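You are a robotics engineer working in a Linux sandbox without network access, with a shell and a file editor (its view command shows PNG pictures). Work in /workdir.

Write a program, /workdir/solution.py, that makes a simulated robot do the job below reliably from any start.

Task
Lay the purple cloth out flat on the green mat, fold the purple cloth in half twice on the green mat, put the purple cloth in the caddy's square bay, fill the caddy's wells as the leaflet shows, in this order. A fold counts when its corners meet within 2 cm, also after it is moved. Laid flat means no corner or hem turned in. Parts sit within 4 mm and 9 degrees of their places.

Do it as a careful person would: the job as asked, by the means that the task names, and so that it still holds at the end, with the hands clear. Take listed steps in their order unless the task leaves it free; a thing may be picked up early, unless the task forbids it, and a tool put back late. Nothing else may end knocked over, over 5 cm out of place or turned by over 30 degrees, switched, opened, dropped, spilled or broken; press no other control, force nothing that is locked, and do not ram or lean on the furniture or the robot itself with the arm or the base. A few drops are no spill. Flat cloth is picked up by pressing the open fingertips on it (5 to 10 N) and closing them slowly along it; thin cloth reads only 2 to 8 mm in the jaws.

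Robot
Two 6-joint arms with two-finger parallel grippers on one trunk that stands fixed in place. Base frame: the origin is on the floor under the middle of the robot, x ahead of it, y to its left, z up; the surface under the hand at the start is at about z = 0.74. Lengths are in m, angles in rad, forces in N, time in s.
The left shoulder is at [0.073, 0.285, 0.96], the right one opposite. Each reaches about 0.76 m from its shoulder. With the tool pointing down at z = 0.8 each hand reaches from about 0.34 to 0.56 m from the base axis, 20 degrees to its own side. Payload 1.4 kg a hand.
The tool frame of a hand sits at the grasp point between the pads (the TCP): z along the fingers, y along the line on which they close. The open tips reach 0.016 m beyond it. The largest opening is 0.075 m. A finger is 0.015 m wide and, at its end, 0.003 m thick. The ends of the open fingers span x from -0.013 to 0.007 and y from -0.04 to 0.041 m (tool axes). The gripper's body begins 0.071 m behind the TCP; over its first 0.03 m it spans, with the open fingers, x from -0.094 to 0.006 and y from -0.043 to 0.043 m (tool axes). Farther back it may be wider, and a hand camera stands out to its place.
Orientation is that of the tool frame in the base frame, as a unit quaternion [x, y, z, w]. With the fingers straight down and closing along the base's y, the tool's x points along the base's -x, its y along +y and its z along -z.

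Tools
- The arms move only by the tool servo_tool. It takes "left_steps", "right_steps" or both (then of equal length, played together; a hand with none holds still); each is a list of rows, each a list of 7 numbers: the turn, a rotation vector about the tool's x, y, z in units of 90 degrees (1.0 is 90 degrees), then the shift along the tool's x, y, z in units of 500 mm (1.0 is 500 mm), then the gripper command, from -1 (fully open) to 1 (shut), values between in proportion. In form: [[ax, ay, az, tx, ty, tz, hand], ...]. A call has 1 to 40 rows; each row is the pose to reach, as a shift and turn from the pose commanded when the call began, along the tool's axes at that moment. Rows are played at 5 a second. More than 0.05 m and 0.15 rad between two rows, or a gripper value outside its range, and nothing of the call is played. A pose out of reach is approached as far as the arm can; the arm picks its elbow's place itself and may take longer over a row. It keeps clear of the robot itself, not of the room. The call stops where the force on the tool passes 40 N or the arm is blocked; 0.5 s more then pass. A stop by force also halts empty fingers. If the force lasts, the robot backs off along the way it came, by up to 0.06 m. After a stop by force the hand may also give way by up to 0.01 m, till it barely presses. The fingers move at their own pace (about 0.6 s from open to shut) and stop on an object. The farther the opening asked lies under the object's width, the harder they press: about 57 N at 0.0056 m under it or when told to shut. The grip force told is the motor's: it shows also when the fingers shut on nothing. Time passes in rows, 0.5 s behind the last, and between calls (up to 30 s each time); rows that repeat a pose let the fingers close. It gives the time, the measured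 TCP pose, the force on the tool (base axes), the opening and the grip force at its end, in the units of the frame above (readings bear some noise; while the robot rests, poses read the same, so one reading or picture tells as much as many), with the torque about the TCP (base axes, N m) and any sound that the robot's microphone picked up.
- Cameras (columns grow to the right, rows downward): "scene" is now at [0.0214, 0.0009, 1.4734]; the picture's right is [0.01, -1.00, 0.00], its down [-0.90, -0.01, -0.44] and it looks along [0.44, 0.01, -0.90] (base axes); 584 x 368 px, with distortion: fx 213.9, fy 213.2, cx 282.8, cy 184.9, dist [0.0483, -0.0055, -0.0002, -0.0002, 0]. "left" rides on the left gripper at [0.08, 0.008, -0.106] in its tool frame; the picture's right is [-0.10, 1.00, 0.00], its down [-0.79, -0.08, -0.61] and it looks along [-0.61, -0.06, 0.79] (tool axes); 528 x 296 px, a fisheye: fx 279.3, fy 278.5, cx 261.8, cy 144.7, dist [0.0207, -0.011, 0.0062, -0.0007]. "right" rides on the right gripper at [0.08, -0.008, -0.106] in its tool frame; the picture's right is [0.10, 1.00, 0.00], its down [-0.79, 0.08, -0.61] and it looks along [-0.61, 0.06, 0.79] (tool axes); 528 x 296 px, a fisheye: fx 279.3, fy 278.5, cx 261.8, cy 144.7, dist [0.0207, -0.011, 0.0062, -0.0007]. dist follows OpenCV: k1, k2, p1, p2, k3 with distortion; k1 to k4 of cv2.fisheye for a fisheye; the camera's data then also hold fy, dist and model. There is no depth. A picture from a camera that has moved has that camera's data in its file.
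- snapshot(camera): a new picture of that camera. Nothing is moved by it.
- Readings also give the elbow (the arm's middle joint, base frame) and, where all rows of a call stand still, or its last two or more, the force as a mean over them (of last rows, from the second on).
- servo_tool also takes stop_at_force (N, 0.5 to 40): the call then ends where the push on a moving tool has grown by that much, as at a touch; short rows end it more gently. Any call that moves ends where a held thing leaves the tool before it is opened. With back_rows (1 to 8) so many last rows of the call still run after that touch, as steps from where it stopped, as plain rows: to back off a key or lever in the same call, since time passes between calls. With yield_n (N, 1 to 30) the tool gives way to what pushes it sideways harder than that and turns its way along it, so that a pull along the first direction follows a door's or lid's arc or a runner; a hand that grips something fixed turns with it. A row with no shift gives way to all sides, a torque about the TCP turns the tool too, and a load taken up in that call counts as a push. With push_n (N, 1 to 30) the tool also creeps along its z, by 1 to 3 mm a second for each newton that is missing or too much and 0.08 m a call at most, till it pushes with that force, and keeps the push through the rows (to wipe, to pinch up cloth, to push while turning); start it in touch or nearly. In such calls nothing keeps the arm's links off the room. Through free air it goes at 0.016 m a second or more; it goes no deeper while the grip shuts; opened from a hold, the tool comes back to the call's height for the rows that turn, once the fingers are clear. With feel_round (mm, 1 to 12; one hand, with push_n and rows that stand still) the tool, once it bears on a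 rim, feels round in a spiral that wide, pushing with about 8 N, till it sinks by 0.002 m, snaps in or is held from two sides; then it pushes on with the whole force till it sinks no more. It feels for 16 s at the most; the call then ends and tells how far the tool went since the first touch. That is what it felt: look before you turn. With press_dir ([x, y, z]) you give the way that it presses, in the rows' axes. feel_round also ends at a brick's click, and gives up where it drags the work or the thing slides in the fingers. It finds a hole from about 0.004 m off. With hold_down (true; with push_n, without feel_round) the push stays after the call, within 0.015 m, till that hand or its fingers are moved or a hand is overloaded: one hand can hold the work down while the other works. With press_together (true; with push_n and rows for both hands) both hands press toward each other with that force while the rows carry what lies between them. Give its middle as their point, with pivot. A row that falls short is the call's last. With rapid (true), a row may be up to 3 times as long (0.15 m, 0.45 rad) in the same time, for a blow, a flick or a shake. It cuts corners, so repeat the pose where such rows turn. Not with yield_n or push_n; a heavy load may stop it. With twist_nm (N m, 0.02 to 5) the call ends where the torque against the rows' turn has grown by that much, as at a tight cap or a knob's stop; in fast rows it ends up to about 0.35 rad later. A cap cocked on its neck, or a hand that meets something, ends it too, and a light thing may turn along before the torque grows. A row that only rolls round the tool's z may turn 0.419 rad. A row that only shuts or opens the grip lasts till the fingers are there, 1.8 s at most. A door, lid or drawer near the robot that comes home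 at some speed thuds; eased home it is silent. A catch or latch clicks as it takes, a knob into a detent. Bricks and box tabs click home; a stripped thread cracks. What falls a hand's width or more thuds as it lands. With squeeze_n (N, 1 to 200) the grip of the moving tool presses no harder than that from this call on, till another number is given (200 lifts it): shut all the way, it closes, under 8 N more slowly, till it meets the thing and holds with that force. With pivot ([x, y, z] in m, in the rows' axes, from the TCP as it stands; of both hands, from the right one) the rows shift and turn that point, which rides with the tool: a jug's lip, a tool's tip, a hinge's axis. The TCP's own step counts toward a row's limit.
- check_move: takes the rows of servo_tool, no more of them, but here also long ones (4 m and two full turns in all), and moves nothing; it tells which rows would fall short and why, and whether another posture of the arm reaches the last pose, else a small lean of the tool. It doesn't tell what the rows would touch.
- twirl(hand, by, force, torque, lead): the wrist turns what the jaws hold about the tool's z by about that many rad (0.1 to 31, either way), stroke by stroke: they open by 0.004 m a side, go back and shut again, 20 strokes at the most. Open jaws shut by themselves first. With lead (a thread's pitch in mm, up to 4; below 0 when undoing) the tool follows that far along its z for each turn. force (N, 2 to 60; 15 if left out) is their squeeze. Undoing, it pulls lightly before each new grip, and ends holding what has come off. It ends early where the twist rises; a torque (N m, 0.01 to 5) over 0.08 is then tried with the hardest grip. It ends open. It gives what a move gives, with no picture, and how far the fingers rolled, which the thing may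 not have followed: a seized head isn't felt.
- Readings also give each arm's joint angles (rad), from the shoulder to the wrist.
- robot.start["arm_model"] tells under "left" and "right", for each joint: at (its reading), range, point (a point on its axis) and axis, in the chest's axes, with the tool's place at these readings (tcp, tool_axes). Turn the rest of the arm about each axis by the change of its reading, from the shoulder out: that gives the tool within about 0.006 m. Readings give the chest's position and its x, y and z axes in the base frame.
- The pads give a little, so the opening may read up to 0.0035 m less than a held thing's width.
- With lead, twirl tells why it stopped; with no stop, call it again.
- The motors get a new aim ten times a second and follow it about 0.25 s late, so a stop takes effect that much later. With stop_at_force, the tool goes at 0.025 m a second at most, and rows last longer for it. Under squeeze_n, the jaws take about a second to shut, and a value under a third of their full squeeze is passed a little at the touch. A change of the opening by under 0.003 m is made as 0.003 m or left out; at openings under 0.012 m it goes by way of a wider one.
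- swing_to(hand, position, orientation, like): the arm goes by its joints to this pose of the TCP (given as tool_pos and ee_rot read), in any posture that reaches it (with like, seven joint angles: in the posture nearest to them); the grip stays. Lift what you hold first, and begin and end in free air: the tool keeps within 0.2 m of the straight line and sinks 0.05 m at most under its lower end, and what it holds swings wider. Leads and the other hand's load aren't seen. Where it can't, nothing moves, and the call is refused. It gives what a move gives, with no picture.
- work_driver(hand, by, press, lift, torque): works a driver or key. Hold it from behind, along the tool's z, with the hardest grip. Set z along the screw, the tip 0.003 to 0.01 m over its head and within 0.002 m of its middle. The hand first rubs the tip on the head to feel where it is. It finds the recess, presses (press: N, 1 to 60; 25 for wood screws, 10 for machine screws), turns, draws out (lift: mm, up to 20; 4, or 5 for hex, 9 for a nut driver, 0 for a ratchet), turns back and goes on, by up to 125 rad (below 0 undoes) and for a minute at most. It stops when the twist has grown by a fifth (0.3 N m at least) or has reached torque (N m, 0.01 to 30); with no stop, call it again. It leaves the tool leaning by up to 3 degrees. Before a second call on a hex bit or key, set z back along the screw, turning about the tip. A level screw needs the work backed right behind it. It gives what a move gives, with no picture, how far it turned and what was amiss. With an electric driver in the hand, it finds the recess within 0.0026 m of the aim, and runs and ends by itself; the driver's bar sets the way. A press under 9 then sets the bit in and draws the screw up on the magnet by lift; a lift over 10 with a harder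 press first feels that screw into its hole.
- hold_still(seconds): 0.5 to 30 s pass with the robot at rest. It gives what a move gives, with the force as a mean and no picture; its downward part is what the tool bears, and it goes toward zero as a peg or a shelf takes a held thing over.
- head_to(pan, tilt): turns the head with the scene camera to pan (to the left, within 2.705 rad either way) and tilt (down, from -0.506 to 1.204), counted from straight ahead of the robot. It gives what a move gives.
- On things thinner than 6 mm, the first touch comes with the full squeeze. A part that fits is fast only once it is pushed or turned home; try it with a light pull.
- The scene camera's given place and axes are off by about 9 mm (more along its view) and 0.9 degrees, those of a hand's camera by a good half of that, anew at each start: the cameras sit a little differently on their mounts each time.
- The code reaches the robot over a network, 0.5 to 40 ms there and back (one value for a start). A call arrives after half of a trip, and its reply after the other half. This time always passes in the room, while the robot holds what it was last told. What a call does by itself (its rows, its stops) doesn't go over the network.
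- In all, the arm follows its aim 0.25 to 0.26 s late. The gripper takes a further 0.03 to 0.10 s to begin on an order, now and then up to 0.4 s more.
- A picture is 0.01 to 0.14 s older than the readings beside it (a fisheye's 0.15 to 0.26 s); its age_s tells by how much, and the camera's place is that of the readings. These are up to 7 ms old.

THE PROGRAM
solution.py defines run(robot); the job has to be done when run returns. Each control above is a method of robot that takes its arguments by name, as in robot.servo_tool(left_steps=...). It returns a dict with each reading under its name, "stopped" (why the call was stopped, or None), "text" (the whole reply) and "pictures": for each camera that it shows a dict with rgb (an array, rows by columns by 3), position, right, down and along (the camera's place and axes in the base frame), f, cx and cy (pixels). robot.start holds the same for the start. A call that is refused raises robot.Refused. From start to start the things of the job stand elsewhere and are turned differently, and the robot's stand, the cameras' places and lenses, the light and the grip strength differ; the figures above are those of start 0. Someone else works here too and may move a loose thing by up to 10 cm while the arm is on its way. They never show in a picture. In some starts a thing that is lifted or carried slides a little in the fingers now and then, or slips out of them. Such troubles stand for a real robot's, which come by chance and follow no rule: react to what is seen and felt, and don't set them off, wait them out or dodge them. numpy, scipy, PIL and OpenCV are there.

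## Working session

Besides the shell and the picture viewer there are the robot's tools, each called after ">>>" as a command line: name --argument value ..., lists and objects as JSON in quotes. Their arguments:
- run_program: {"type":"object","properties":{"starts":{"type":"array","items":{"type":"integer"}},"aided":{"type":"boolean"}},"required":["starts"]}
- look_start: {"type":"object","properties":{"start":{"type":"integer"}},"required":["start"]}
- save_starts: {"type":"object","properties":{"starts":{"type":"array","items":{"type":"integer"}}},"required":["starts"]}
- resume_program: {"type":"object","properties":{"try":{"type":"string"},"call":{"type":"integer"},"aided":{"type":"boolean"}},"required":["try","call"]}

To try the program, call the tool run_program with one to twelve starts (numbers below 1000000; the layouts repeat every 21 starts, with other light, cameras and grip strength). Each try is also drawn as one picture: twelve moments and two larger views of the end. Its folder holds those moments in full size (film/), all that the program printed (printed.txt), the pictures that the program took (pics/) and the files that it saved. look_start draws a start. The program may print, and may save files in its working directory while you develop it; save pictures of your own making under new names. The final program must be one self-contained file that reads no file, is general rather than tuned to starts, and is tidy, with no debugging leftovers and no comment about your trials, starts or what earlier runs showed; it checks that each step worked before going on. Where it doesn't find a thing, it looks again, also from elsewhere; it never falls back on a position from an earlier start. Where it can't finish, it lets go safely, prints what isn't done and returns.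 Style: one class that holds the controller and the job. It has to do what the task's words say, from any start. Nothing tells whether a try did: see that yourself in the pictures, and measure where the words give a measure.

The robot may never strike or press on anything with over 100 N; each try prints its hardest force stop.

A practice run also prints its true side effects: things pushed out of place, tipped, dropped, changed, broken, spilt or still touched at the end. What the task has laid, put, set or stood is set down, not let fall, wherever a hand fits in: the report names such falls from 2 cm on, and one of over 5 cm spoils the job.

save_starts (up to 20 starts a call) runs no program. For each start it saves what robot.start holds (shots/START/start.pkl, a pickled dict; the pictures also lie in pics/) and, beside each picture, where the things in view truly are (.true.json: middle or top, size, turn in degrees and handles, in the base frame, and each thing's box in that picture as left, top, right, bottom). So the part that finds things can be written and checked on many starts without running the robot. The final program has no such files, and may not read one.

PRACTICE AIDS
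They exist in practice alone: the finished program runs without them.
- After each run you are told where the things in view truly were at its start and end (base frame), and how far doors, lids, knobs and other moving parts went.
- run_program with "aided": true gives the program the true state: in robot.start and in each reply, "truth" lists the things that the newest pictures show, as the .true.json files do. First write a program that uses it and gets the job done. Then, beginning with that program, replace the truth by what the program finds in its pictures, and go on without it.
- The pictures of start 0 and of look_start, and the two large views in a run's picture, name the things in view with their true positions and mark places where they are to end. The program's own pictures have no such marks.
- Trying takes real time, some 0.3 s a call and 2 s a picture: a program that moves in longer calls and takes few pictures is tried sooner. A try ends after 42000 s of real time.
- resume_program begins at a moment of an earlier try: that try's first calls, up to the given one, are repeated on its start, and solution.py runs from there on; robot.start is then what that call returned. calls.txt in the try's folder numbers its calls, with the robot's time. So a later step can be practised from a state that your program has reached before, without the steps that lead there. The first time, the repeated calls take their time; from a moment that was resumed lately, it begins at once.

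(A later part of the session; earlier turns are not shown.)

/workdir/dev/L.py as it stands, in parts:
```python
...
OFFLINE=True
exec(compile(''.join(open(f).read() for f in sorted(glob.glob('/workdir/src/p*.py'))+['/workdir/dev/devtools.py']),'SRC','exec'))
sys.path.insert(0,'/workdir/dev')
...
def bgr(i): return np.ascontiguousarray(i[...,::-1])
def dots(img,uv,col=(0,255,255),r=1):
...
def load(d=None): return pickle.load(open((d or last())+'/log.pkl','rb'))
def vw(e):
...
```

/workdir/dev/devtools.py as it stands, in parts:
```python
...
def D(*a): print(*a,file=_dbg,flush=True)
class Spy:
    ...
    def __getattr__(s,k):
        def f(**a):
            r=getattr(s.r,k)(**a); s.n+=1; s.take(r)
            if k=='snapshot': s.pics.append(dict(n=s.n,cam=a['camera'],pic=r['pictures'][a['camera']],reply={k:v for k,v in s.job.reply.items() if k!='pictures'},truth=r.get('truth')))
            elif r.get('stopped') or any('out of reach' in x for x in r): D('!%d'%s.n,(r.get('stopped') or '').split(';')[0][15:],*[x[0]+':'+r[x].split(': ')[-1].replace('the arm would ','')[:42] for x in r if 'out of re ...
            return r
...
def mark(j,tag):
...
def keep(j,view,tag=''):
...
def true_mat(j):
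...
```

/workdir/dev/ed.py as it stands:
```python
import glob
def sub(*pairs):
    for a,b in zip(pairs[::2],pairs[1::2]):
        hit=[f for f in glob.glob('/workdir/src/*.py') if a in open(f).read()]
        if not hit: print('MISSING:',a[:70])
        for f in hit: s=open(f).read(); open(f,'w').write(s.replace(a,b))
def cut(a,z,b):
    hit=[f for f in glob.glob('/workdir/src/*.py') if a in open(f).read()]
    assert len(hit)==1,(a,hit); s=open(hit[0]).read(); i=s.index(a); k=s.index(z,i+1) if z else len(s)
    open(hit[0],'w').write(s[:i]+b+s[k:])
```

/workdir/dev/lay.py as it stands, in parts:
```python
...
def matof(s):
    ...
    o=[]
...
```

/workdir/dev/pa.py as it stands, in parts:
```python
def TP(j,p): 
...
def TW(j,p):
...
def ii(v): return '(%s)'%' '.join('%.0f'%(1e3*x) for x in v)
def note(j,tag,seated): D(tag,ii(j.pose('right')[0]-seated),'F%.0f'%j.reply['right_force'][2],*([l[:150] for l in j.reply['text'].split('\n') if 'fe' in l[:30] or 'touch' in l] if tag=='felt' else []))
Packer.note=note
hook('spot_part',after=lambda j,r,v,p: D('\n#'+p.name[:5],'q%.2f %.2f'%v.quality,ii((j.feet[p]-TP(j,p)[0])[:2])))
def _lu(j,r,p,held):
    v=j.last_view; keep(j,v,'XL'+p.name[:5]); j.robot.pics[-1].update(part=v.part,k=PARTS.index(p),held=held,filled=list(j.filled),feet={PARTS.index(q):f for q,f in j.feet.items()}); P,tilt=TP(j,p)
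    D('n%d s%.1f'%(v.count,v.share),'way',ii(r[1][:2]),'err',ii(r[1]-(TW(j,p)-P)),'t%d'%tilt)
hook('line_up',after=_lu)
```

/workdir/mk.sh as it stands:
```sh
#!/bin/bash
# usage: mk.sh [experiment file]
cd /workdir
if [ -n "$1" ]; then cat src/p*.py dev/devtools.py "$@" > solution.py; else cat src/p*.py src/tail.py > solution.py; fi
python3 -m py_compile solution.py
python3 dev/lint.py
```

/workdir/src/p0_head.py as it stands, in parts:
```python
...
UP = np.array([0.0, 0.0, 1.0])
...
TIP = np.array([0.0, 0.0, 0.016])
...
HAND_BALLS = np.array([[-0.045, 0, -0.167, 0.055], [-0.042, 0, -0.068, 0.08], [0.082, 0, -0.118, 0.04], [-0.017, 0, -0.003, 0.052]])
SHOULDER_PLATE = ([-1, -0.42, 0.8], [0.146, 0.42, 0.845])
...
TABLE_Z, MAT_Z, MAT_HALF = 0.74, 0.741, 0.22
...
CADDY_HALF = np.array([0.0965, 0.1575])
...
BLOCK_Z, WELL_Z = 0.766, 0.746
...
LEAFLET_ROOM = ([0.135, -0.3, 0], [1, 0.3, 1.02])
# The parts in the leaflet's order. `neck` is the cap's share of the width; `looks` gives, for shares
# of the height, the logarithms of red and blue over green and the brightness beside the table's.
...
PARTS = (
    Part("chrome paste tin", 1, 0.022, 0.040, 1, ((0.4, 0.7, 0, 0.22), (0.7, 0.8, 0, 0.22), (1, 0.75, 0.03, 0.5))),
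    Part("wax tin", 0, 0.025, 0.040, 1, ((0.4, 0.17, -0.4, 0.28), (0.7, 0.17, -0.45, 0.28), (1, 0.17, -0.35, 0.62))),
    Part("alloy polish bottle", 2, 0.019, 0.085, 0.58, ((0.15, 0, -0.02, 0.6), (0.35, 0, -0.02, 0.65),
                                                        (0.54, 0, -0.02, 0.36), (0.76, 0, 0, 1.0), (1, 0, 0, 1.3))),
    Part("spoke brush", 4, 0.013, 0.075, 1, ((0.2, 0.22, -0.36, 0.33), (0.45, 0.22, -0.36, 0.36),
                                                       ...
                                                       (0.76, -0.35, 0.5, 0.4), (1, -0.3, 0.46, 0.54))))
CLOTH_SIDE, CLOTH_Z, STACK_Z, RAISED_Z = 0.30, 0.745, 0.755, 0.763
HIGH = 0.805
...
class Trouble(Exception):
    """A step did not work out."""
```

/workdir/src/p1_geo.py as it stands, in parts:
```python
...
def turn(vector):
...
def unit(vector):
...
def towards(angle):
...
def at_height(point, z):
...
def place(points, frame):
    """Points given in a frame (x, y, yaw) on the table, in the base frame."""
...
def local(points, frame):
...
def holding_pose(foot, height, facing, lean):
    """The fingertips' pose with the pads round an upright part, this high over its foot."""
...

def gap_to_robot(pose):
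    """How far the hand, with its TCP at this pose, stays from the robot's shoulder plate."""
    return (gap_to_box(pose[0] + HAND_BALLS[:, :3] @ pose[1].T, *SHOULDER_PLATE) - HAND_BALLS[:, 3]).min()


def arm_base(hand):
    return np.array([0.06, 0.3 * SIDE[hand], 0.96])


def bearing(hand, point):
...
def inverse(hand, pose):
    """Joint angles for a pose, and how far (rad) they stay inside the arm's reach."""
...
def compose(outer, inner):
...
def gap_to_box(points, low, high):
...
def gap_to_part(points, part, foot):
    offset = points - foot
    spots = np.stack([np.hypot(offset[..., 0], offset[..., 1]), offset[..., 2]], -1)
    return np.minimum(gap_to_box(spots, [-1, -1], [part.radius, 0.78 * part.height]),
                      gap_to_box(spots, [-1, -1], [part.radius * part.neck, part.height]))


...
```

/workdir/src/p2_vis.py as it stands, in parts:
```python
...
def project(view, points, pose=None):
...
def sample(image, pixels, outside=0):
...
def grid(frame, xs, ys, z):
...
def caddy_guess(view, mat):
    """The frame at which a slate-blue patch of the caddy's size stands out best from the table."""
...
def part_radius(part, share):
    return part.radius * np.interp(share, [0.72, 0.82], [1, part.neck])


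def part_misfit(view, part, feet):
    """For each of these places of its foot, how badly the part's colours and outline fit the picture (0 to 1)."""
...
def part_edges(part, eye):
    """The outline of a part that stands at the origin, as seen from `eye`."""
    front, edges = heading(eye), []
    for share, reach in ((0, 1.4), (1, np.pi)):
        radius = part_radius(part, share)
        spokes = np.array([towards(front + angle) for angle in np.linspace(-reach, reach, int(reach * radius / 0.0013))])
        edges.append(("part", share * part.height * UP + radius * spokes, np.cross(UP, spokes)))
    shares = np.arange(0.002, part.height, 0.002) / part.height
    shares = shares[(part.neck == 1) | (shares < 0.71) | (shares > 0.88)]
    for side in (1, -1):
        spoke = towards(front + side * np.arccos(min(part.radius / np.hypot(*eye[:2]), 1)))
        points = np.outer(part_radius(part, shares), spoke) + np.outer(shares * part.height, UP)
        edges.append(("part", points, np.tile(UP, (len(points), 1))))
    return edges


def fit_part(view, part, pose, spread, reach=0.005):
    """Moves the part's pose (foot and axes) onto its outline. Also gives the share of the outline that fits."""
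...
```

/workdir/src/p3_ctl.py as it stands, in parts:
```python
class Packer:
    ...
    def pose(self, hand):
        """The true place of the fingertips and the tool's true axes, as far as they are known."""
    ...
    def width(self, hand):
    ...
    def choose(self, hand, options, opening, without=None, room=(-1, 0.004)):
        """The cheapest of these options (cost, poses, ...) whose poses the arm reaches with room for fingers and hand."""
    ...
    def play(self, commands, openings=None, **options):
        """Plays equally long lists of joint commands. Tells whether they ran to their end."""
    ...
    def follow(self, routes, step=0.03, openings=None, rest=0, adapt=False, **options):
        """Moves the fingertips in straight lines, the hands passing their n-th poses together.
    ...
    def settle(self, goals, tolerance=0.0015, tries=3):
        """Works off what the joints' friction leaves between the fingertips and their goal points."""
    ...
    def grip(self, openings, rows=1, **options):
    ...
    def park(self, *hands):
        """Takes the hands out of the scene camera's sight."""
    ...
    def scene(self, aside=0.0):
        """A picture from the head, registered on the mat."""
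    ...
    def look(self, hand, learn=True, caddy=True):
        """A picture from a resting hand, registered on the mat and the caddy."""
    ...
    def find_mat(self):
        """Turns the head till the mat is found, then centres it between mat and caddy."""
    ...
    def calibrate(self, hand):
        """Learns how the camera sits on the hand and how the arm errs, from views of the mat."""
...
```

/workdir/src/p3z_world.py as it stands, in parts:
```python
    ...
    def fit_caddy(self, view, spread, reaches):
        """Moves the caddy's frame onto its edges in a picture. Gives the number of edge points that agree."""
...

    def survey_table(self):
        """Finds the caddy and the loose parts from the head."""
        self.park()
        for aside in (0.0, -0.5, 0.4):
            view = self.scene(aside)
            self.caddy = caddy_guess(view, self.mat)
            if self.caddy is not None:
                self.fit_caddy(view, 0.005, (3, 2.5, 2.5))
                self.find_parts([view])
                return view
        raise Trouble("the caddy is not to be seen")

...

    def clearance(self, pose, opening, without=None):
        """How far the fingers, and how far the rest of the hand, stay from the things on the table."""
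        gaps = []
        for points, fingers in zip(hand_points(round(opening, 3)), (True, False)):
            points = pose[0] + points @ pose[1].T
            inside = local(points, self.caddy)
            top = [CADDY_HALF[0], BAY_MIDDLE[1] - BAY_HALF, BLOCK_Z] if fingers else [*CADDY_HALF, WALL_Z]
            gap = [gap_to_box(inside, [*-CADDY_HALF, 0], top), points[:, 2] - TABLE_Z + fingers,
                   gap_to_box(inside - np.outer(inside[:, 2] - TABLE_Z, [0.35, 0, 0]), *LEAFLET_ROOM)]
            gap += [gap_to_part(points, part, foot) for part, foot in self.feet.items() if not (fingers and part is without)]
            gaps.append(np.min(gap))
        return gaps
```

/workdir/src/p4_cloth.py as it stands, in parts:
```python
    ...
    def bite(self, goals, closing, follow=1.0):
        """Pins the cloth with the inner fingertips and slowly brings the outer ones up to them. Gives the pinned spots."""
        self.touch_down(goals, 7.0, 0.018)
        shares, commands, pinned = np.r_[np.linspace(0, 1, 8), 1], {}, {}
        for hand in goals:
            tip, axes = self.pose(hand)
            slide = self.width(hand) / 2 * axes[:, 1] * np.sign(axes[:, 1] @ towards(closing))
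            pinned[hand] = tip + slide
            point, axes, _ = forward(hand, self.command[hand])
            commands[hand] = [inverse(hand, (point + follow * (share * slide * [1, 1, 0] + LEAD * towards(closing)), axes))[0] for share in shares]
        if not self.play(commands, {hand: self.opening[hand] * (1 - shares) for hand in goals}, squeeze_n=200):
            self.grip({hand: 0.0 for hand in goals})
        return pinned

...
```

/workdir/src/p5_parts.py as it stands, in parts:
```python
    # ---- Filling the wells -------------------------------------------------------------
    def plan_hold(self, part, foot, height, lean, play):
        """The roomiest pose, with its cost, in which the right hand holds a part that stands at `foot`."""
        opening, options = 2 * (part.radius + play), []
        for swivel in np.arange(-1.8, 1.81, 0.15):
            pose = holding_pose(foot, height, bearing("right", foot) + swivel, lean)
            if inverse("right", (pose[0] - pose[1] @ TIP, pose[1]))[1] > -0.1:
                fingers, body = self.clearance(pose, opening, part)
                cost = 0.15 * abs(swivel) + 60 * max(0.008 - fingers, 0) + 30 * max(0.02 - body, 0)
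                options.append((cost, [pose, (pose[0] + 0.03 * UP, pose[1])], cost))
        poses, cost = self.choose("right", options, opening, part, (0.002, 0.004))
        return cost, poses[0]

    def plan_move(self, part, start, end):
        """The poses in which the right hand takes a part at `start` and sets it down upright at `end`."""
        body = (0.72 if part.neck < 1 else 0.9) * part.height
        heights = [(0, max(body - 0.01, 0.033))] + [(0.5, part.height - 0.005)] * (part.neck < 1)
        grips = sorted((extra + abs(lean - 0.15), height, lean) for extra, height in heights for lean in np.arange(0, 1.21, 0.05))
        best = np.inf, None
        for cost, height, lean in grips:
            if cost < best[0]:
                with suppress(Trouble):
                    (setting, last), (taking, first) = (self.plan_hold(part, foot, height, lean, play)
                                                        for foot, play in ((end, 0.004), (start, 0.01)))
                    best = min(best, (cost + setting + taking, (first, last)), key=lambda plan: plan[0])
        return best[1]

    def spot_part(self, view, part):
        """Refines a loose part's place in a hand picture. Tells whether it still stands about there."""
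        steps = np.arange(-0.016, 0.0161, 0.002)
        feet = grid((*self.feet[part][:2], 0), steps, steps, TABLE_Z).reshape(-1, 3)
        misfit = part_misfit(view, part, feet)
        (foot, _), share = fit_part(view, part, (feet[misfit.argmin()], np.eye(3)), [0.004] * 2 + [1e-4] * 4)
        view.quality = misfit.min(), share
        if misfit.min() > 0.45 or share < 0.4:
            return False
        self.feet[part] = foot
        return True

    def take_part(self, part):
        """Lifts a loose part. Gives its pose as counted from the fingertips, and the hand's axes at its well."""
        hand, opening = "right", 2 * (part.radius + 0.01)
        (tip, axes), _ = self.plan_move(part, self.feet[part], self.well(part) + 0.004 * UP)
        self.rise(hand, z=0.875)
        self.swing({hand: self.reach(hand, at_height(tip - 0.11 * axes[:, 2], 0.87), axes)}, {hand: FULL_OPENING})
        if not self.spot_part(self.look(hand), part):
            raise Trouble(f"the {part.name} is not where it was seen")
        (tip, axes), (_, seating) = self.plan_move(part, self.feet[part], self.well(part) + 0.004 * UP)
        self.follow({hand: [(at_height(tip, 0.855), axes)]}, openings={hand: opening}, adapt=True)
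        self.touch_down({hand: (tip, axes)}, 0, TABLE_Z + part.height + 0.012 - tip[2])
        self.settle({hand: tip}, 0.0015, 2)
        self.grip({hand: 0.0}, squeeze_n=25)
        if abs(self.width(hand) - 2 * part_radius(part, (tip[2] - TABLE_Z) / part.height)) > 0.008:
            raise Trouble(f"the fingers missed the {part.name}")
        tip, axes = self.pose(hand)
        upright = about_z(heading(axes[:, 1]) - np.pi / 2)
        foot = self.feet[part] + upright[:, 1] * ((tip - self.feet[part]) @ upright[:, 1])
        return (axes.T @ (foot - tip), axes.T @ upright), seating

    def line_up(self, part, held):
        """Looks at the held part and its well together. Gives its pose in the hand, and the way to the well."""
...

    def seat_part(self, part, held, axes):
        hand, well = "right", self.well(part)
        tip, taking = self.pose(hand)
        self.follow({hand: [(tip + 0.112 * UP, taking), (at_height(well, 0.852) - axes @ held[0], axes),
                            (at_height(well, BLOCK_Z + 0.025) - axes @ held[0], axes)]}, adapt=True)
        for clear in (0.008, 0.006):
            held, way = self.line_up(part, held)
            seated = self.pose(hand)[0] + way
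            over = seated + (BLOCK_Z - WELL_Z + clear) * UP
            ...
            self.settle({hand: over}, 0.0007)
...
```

View /workdir/view/a.png

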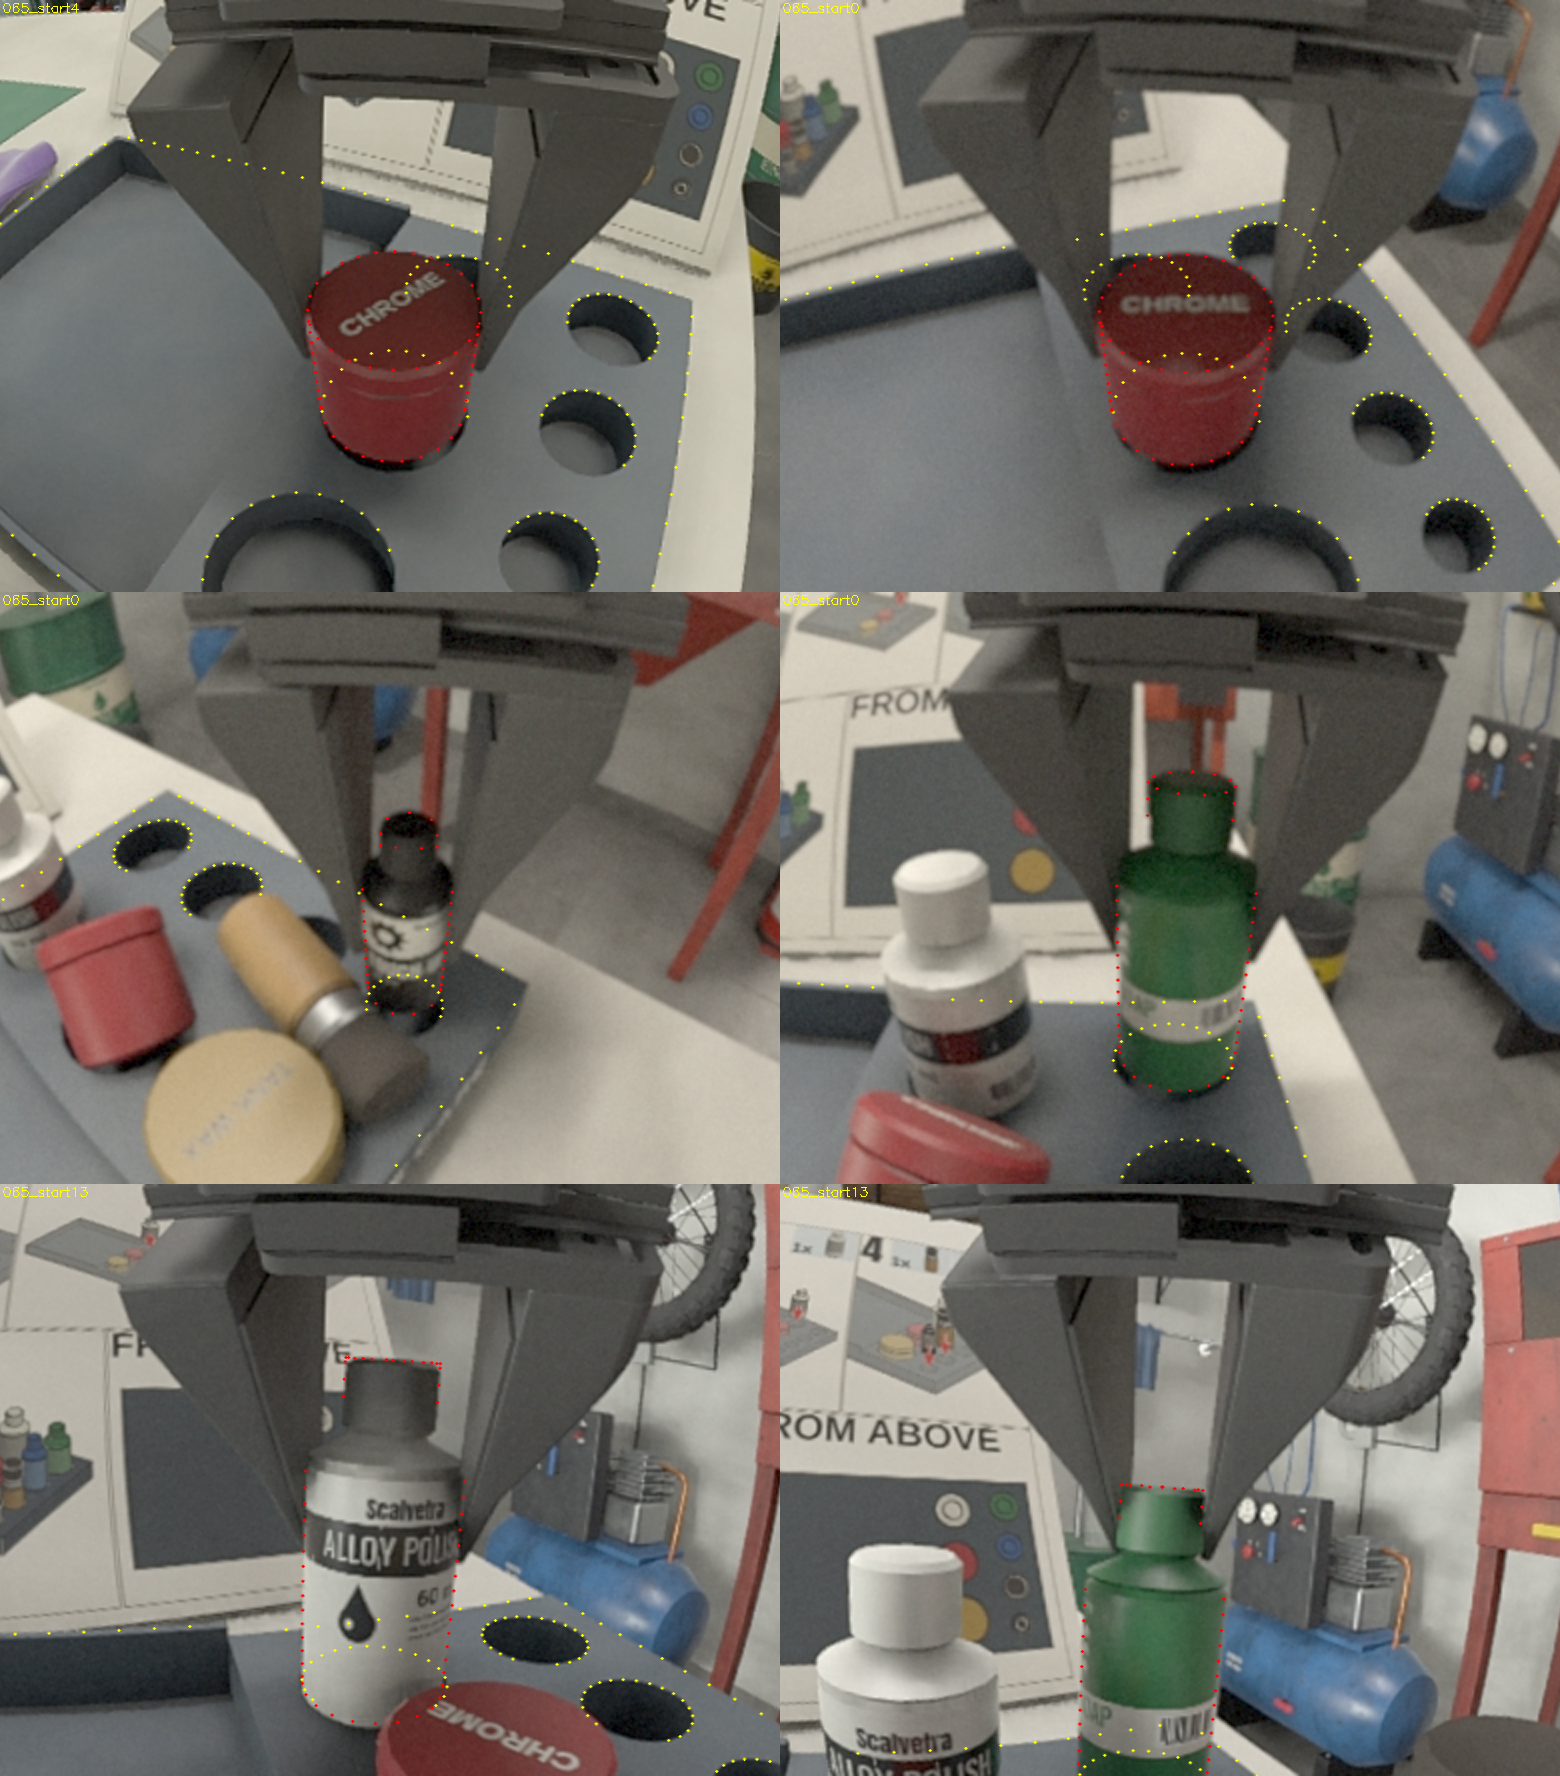

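```bash
cd /workdir/dev; cat > t24.py <<'E'
from lay import *
def pcases(pat,tag='XL'):
  for d in sorted(glob.glob('/workdir/runs/'+pat)):
    s=int(d.split('start')[1])%21
    try: tm=matof(s)
    except Exception: tm=matof(s+21)
    for e in load(d):
        if e.get('tag','').startswith(tag):
            p=PARTS[e['k']]; t=[t for t in e['truth'] if t['name']==p.name]
            if t and t[0]['foot_top_z'][0]>.76: yield d[-11:],e,p,place(local(t[0]['centre'],tm),e['mat']),t[0]['tilt']
if __name__=='__main__':
  ims={}
  for d,e,p,c,tilt in pcases('065*13'):
    v=vw(e); f=c-p.height/2*UP; r=unit(c-v.pose[0]); a=unit(np.cross(r,UP)); G=f+np.arange(-.028,.028,1/5000)[None,:,None]*a+np.arange(.1,-.03,-1/5000)[:,None,None]*UP
    im=(255*(bgr(sample(v.rgb,project(v,G)))/255)**.6).astype(np.uint8)
    for z in np.arange(0,1.01,.1):
        for s in(-1,1): dots(im,[140+s*p.radius*5000,500-z*p.height*5000],r=2)
    w=int(p.radius*5000)+22; ims[p]=im[:,max(0,140-w):140+w]
  cv2.imwrite('/workdir/view/a.png',np.hstack(list(ims.values())))
E
python3 t24.py
```

```text
(no output)
```

View /workdir/view/a.png

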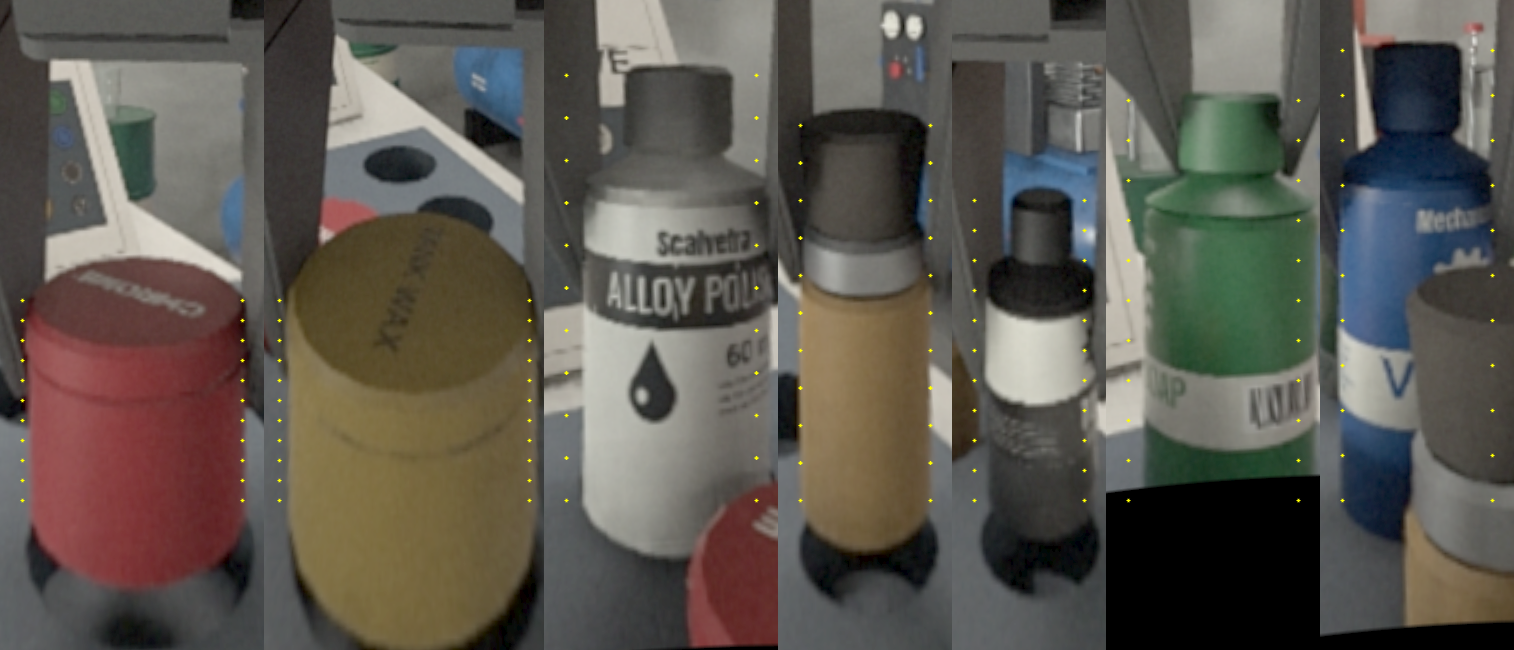

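```bash
cd /workdir/dev; python3 - <<'E'
from ed import *
cut("# The parts in the leaflet's order.","CLOTH_SIDE, CLOTH_Z",'''# The parts in the leaflet's order. For shares of the height, `profile` gives the share of the radius,
# and `looks` the logarithms of red and blue over green and the brightness beside the table's.
Part = namedtuple("Part", "name step well radius height profile looks")
TIN = (0, 0.9), (0.04, 0.96), (0.72, 0.96), (0.74, 1), (0.96, 1), (1, 0.94)
BOTTLE = (0, 0.9), (0.02, 1), (0.72, 1), (0.82, 0.58), (0.98, 0.58), (1, 0.52)
BRUSH = (0, 0.88), (0.02, 1), (0.6, 1), (0.62, 0.93), (0.74, 0.86), (0.98, 0.98), (1, 0.9)
PARTS = (
    Part("chrome paste tin", 1, 1, 0.022, 0.040, TIN, ((0.4, 0.7, 0, 0.22), (0.7, 0.8, 0, 0.22), (1, 0.75, 0.03, 0.5))),
    Part("wax tin", 1, 0, 0.025, 0.040, TIN, ((0.4, 0.17, -0.4, 0.28), (0.7, 0.17, -0.45, 0.28), (1, 0.17, -0.35, 0.62))),
    Part("alloy polish bottle", 2, 2, 0.019, 0.085, BOTTLE,
         ((0.15, 0, -0.02, 0.6), (0.35, 0, -0.02, 0.65), (0.54, 0, -0.02, 0.36), (0.76, 0, 0, 1.0), (1, 0, 0, 1.3))),
    Part("spoke brush", 3, 4, 0.013, 0.075, BRUSH,
         ((0.2, 0.22, -0.36, 0.33), (0.45, 0.22, -0.36, 0.36), (0.88, 0.04, -0.03, 0.2), (1, 0.06, -0.04, 0.34))),
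    Part("touch-up paint bottle", 3, 3, 0.011, 0.060, BOTTLE,
         ((0.2, 0, -0.03, 0.22), (0.56, 0, 0, 0.5), (0.8, 0, 0, 0.24), (1, 0, 0, 0.33))),
    Part("saddle soap bottle", 4, 6, 0.017, 0.080, BOTTLE,
         ((0.14, -0.25, -0.2, 0.3), (0.6, -0.4, -0.28, 0.3), (0.76, -0.45, -0.3, 0.36), (1, -0.4, -0.26, 0.52))),
    Part("visor spray bottle", 4, 5, 0.015, 0.090, BOTTLE,
         ((0.14, -0.18, 0.3, 0.3), (0.6, -0.26, 0.42, 0.38), (0.76, -0.35, 0.5, 0.4), (1, -0.3, 0.46, 0.54))))
''')
sub("return part.radius * np.interp(share, [0.72, 0.82], [1, part.neck])","return part.radius * np.interp(share, *zip(*part.profile))",
"[part.radius * part.neck, part.height]","[part.radius * part.profile[-2][1], part.height]",
"(0.72 if part.neck < 1 else 0.9)","(0.72 if part.profile is BOTTLE else 0.9)","(part.neck < 1)","(part.profile is BOTTLE)",
'''    for share, reach in ((0, 1.4), (1, np.pi)):
        radius = part_radius(part, share)
        spokes = np.array([towards(front + angle) for angle in np.linspace(-reach, reach, int(reach * radius / 0.0013))])
''','''    for share, middle in ((0, front), (1, front + np.pi * (eye[2] > part.height))):
        radius = part_radius(part, share)
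        spokes = np.array([towards(middle + angle) for angle in np.linspace(-1.1, 1.1, int(radius / 0.0009))])
''',"shares[(part.neck == 1) | (shares < 0.71) | (shares > 0.88)]","shares[(shares < 0.66) | (shares > 0.86)]")
E
cat > t25.py <<'E'
from t24 import *
R={}
for d,e,p,c,tilt in pcases(sys.argv[1]):
    v=vw(e); T=e['tool']; tool=T[0]+T[1]@TIP,T[1]; pri=compose(tool,e['held'])
    (f,A),sh=fit_part(v,p,pri,[0.003, 0.001, 0.002, 0.01, 0.04, 1e-4])
    cad=np.r_[place([.03,-.54,0],e['mat'])[:2],e['mat'][2]]
    err=lambda P: 1e3*(local(P[0]+P[1][:,2]*p.height/2,e['caddy'])-local(c,cad))
    R.setdefault((d,p.name[:5]),[]).append((err(pri),err((f,A)),sh))
for k,x in R.items(): print(*k,'prior',np.round(x[0][0]),'fit',np.round(x[0][1],1),np.round(x[-1][1],1),'%.2f'%x[0][2])
E
python3 t25.py '065*'
```

```text
/065_start0 chrom prior [ 3. -2.  0.] fit [-0.5 -0.8  1.2] [-0.2  0.2 -0.1] 0.55
/065_start0 wax t prior [ 2. -0. -1.] fit [-1.8  0.8  2.6] [-1.9  1.2  3. ] 0.61
/065_start0 alloy prior [-0. -0. -0.] fit [ 1.7 -0.7 -0. ] [ 2.9 -1.1 -0.4] 0.50
/065_start0 spoke prior [ 0. -0.  1.] fit [-1.6  1.3  2.3] [-1.7  0.3  1.1] 0.64
/065_start0 touch prior [-1.  0. -0.] fit [-1.  -0.8 -0.5] [-0.2 -0.5  0.3] 0.50
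/065_start0 saddl prior [ 2. -1.  1.] fit [-2.3  0.8  1.8] [-0.4  0.2  1.2] 0.50
/065_start0 visor prior [-0. -1. -1.] fit [-2.1  0.6  0.9] [0.2 0.5 0.3] 0.52
065_start13 chrom prior [ 1. -1. -0.] fit [-0.1  0.4  1.8] [0.6 0.1 0.4] 0.69
065_start13 wax t prior [ 2. -3. -0.] fit [-2.4  0.5  2.4] [-2.8  0.9  3.3] 0.69
065_start13 alloy prior [ 1. -2. -1.] fit [-1.2 -0.9  1. ] [-0.5 -0.1  1.3] 0.60
065_start13 spoke prior [ 2. -2. -1.] fit [-0.2 -0.1  0.7] [-0.1 -0.1  0.7] 0.62
065_start13 touch prior [ 2. -3.  0.] fit [0.1 0.4 0.7] [-0.7  0.8  0.7] 0.67
065_start13 saddl prior [ 0. -2. -1.] fit [-0.6 -0.4  0.6] [ 0.2 -0.9  1.2] 0.68
065_start13 visor prior [ 4. -2. -1.] fit [-1.   0.   1.4] [-1.3  3.1  1.3] 0.68
/065_start4 chrom prior [ 3.  1. -1.] fit [-0.7 -0.6  1.2] [ 0.  -0.8  0.3] 0.66
/065_start4 alloy prior [ 2. -0.  0.] fit [ 1.4 -0.4 -0. ] [ 4.3  0.3 -2.9] 0.63
```

```bash
cd /workdir; sed -n '62,68p' runs/065_start4/calls.txt | cut -c1-300; cat runs/065_start4/printed.txt | tail -5; grep -l "left the tool" runs/*/dbg.txt | wc -l; for f in $(grep -l "slipped" runs/*/dbg.txt); do echo $f $(grep "left the tool" $f | cut -c1-24 | tr '\n' ' '); done; cd dev; sed -i 's/0.003, 0.001, 0.002, 0.01, 0.04/0.003, 0.001, 0.0004, 0.01, 0.02/' t25.py; sed -i 's/TIN = (0, 0.9), (0.04, 0.96), (0.72, 0.96)/TIN = (0, 0.91), (0.04, 0.97), (0.72, 0.97)/' ../src/p0_head.py; python3 t25.py '065*' | cut -c1-18,36-
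```

```text
62 77.9 s servo_tool
63 78.6 s servo_tool
64 80.2 s servo_tool
65 82.2 s servo_tool
66 83.2 s hold_still
67 83.2 s snapshot
68 86.5 s servo_tool
27
runs/043_start19/dbg.txt
runs/044_start19/dbg.txt
runs/046_start3/dbg.txt ! 255 servo_tool stopp
runs/048_start12/dbg.txt ! 124 servo_tool stopp
runs/048_start17/dbg.txt ! 54 servo_tool stoppe ! 94 servo_tool stoppe
runs/048_start8/dbg.txt ! 89 servo_tool stoppe ! 198 servo_tool stopp
runs/051_start0/dbg.txt !93 21 (right hand): the
runs/051_start10/dbg.txt
runs/051_start19/dbg.txt !100 4 (right hand): the
runs/051_start6/dbg.txt !88 4 (right hand): the
runs/061_start22/dbg.txt !53 3 (left hand): the h !95 5 (right hand): the
/065_start0 chrom .] fit [ 0.2 -1.1  0.4] [ 2.  -0.5 -4.5] 0.43
/065_start0 wax t .] fit [-0.3 -0.  -0.3] [-0.   0.2 -0.3] 0.43
/065_start0 alloy .] fit [ 0.9 -0.2  0.2] [ 1.9 -0.6  0.1] 0.53
/065_start0 spoke .] fit [-0.3  0.6  0.9] [-2.2  0.8  1.7] 0.51
/065_start0 touch .] fit [-1.3 -0.9 -0.5] [ 0.4 -1.4 -0.7] 0.46
/065_start0 saddl .] fit [-1.   0.6  0.8] [-0.1  0.1  0.6] 0.43
/065_start0 visor .] fit [-0.3 -0.4 -0.2] [ 1.1  0.1 -0.6] 0.58
065_start13 chrom .] fit [ 1.3 -0.2  0.6] [ 1.4 -0.3 -0.2] 0.63
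065_start13 wax t .] fit [-1.6  0.1  1.3] [-0.4 -0.3 -0.2] 0.66
065_start13 alloy .] fit [ 1.3 -1.6 -1.1] [-1.1 -0.2  1.4] 0.72
065_start13 spoke .] fit [ 0.4 -0.7 -0.1] [-0.  -0.1  0.5] 0.57
065_start13 touch .] fit [ 0.6 -0.1  0.3] [-0.   0.2  0.1] 0.72
065_start13 saddl .] fit [ 0.  -0.7 -0.9] [ 0.3 -1.   1.2] 0.56
065_start13 visor .] fit [ 0.2 -0.2  0.3] [-0.9  3.1  1.4] 0.48
/065_start4 chrom .] fit [ 0.3 -0.1 -0.3] [ 1.8  0.1 -3.8] 0.55
/065_start4 alloy .] fit [ 1.  -0.6  0.4] [ 3.5  0.  -2.1] 0.63
```

```bash
cd /workdir/dev; python3 - <<'E'
from ed import *
cut('def gap_to_robot','def arm_base','''def gap_to_robot(pose):
    """How far the hand, with its TCP at this pose, stays from the robot's shoulders and their plate."""
    balls = pose[0] + HAND_BALLS[:, :3] @ pose[1].T
    shoulders = np.sqrt((balls[:, 0] - 0.06) ** 2 + (np.abs(balls[:, 1]) - 0.3) ** 2 + np.maximum(balls[:, 2] - 0.96, 0) ** 2) - 0.052
    return (np.minimum(gap_to_box(balls, *SHOULDER_PLATE), shoulders) - HAND_BALLS[:, 3]).min()


''')
cut('    def survey_table','    def clearance','''    def survey_table(self, *views):
        """Finds the caddy and the loose parts from the head, and from these hand pictures."""
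        self.park()
        for aside in (0.0, -0.5, 0.4):
            view = self.scene(aside)
            guess = caddy_guess(view, self.mat)
            if guess is not None:
                if self.caddy is None or (np.abs(guess - self.caddy) > [0.018, 0.018, 0.1]).any():
                    self.caddy = guess
                    self.fit_caddy(view, 0.005, (3, 2.5, 2.5))
                self.find_parts([view, *views])
                return view
        raise Trouble("the caddy is not to be seen")

    def find_parts(self, views):
        """Gives each loose part the place at which it fits all these pictures best, the clearest part first."""
        feet = grid(self.mat, np.arange(-0.32, 0.2, 0.004), np.arange(-0.8, 0.22, 0.004), TABLE_Z).reshape(-1, 3)
        inside = local(feet, self.caddy)
        feet = feet[(inside[:, 0] < -CADDY_HALF[0]) | (np.abs(inside[:, 1]) > CADDY_HALF[1] + 0.15 * (inside[:, 0] > 0.12))]
        misfits = {part: np.mean([part_misfit(view, part, feet) for view in views], 0)
                   for part in PARTS if part.well not in self.filled}
        for part in misfits.keys() & self.feet.keys():
            misfits[part] += np.interp(np.linalg.norm(feet - self.feet[part], axis=1), [0.005, 0.02, 0.12, 0.3], [0, 0.02, 0.03, 0.07])
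        while misfits:
            part = min(misfits, key=lambda part: misfits[part].min())
            foot = feet[misfits.pop(part).argmin()]
            if np.linalg.norm(foot - self.feet.get(part, 0)) > 0.008:
                self.feet[part] = foot
            for other, misfit in misfits.items():
                misfit[np.linalg.norm(feet - foot, axis=1) < part.radius + other.radius - 0.004] = 1

''')
cut('    def plan_hold','    def spot_part','''    def plan_hold(self, part, foot, height, lean, play):
        """The roomiest pose, with its cost, in which the right hand holds a part that stands at `foot`."""
        opening, facing, options = 2 * (part.radius + play), bearing("right", foot), []
        for swivel in np.arange(-1.8, 1.81, 0.15):
            tip, axes = holding_pose(foot, height, facing + swivel, lean)
            if inverse("right", (tip - axes @ TIP, axes))[1] > -0.1:
                fingers, body = self.clearance((tip, axes), opening, part)
                cost = 0.15 * abs(swivel) + 60 * max(0.008 - fingers, 0) + 30 * max(0.02 - body, 0)
                options.append((cost, [(tip, axes), (tip + 0.03 * UP + 0.005 * towards(facing), axes)], cost))
        poses, cost = self.choose("right", options, opening, part, (0.002, 0.004))
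        return cost, poses[0]

    def plan_move(self, part):
        """The poses in which the right hand takes a loose part and sets it into its well, or None."""
        heights = [(0, 0.034), (0.2, 0.6 * part.height), (0.6, part.height - 0.005)][:1 if part.profile is TIN else 3]
        grips = sorted((extra + abs(lean - 0.2), height, lean) for extra, height in heights for lean in np.arange(0, 1.01, 0.05))
        best = np.inf, None
        for cost, height, lean in grips:
            if cost < best[0]:
                with suppress(Trouble):
                    setting, last = self.plan_hold(part, self.well(part) + 0.003 * UP, height, lean, 0.004)
                    taking, first = self.plan_hold(part, self.feet[part], height, lean, 0.01)
                    best = min(best, (cost + setting + taking, (first, last)), key=lambda plan: plan[0])
        return best[1]

''')
sub("self.plan_move(part, self.feet[part], self.well(part) + 0.004 * UP)","self.plan_move(part)","squeeze_n=25","squeeze_n=200","[0.003, 0.001, 0.002, 0.01, 0.04, 1e-4]","[0.003, 0.001, 0.0004, 0.01, 0.03, 1e-4]")
cut('    def seat_part',None,'''    def lower_part(self, seated):
        """Lowers the held part step by step till it bears on something. Gives the height that is left."""
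        hand = "right"
        tip, axes = self.pose(hand)
        for _ in range(12):
            height = tip[2] - seated[2]
            step = 0.004 if height > 0.011 else min(height, 0.008)
            if height < 0.003:
                break
            self.settle({hand: at_height(seated if height > 0.015 else tip, tip[2] - step)}, 0, 1)
            tip = self.pose(hand)[0]
            if tip[2] - seated[2] > height - 0.3 * step:
                break
        return tip[2] - seated[2]

    def seat_part(self, part, held, axes):
        hand, well = "right", self.well(part)
        tip, taking = self.pose(hand)
        self.follow({hand: [(tip + 0.112 * UP, taking), (at_height(well, 0.852) - axes @ held[0], axes),
                            (at_height(well, BLOCK_Z + 0.025) - axes @ held[0], axes)]}, adapt=True)
        for attempt in range(4):
            if self.width(hand) < 0.008:
                raise Trouble(f"the {part.name} slipped out of the fingers")
            held, way = self.line_up(part, held)
            tip, axes = self.pose(hand)
            upright = turn(np.cross(axes @ held[1][:, 2], UP)) @ axes
            seated = tip + way + (axes - upright) @ held[0]
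            over = seated + (BLOCK_Z - WELL_Z + 0.007) * UP
            if np.linalg.norm(over - tip) > 0.006:
                self.follow({hand: [(over, upright)]}, 0.012, adapt=True)
            self.settle({hand: over}, 0.0007)
            if not attempt:
                continue
            left = self.lower_part(seated)
            self.note("down", seated)
            if left > 0.008:
                self.play({hand: [self.command[hand]] * 2}, push_n=4, feel_round=5)
                self.note("felt", seated)
            if self.pose(hand)[0][2] < seated[2] + 0.008:
                break
            self.follow({hand: [(over + 0.01 * UP, axes)]}, 0.012, adapt=True)
        self.grip({hand: self.width(hand) + 0.01})
        self.follow({hand: [(at_height(self.pose(hand)[0], WELL_Z + part.height + 0.015), axes)]}, 0.01, adapt=True)
''')
E
cd ..; cat > dev/e40.py <<'E'
def experiment(j):
    j.park(); j.find_mat(); j.calibrate('right'); j.survey_table(); true_mat(j); mark(j,'cal'); last={}
    for p in PARTS:
      for k in range(3):
        try:
            keep(j,j.survey_table(),'XS')
            for q in PARTS:
                if q.well not in j.filled:
                    P,t=TP(j,q)
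                    if np.linalg.norm(P-last.get(q,P))>.003: D('MOVED',q.name[:5],ii(P-last[q]),t)
                    last[q]=P
                    if np.linalg.norm(P-j.feet[q])>.012: D('WRONG',q.name[:5],ii(j.feet[q]-P))
            if j.plan_move(p) is None: D('noplan',p.name); break
            held,axes=j.take_part(p); D('l%.2f h%.0f'%(np.arccos(-axes[2,2]),1e3*(j.pose('right')[0][2]-.74)))
            j.seat_part(p,held,axes); j.filled.append(p.well); j.feet[p]=j.well(p)
            keep(j,j.look('right'),'XA'+p.name[:5]); P,t=TP(j,p); D('OK' if t<5 and P[2]<.749 else 'BAD %s %d'%(ii(P-TW(j,p)),t)); break
        except Trouble as e: D(e); j.grip({'right':2*p.radius+.02})
    j.park(); j.scene()
E
python3 - <<'E'
s=open('/workdir/dev/pa.py').read()
s=s.replace("D('n%d s%.1f'%(v.count,v.share),'way',ii(r[1][:2]),'err',ii(r[1]-(TW(j,p)-P)),'t%d'%tilt)","D('s%d'%(10*v.share)+ii(r[1]-(TW(j,p)-P))+('t%d'%tilt if tilt>2 else ''))")
s=s[:s.index('def note')]+"def note(j,tag,seated): D(tag+ii(j.pose('right')[0]-seated)+'F%.0f'%j.reply['right_force'][2])\n"+s[s.index('Packer.note'):]
open('/workdir/dev/pa.py','w').write(s)
s=open('/workdir/dev/devtools.py').read()
s=s.replace("[0][15:],","[0][15:].replace(' (right hand):','r').replace(' (left hand):','l').replace('the ','')[:22],").replace("[:42]","[:17]")
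open('/workdir/dev/devtools.py','w').write(s)
E
./mk.sh dev/cl.py dev/pa.py dev/e40.py
```

```text
(no output)
```

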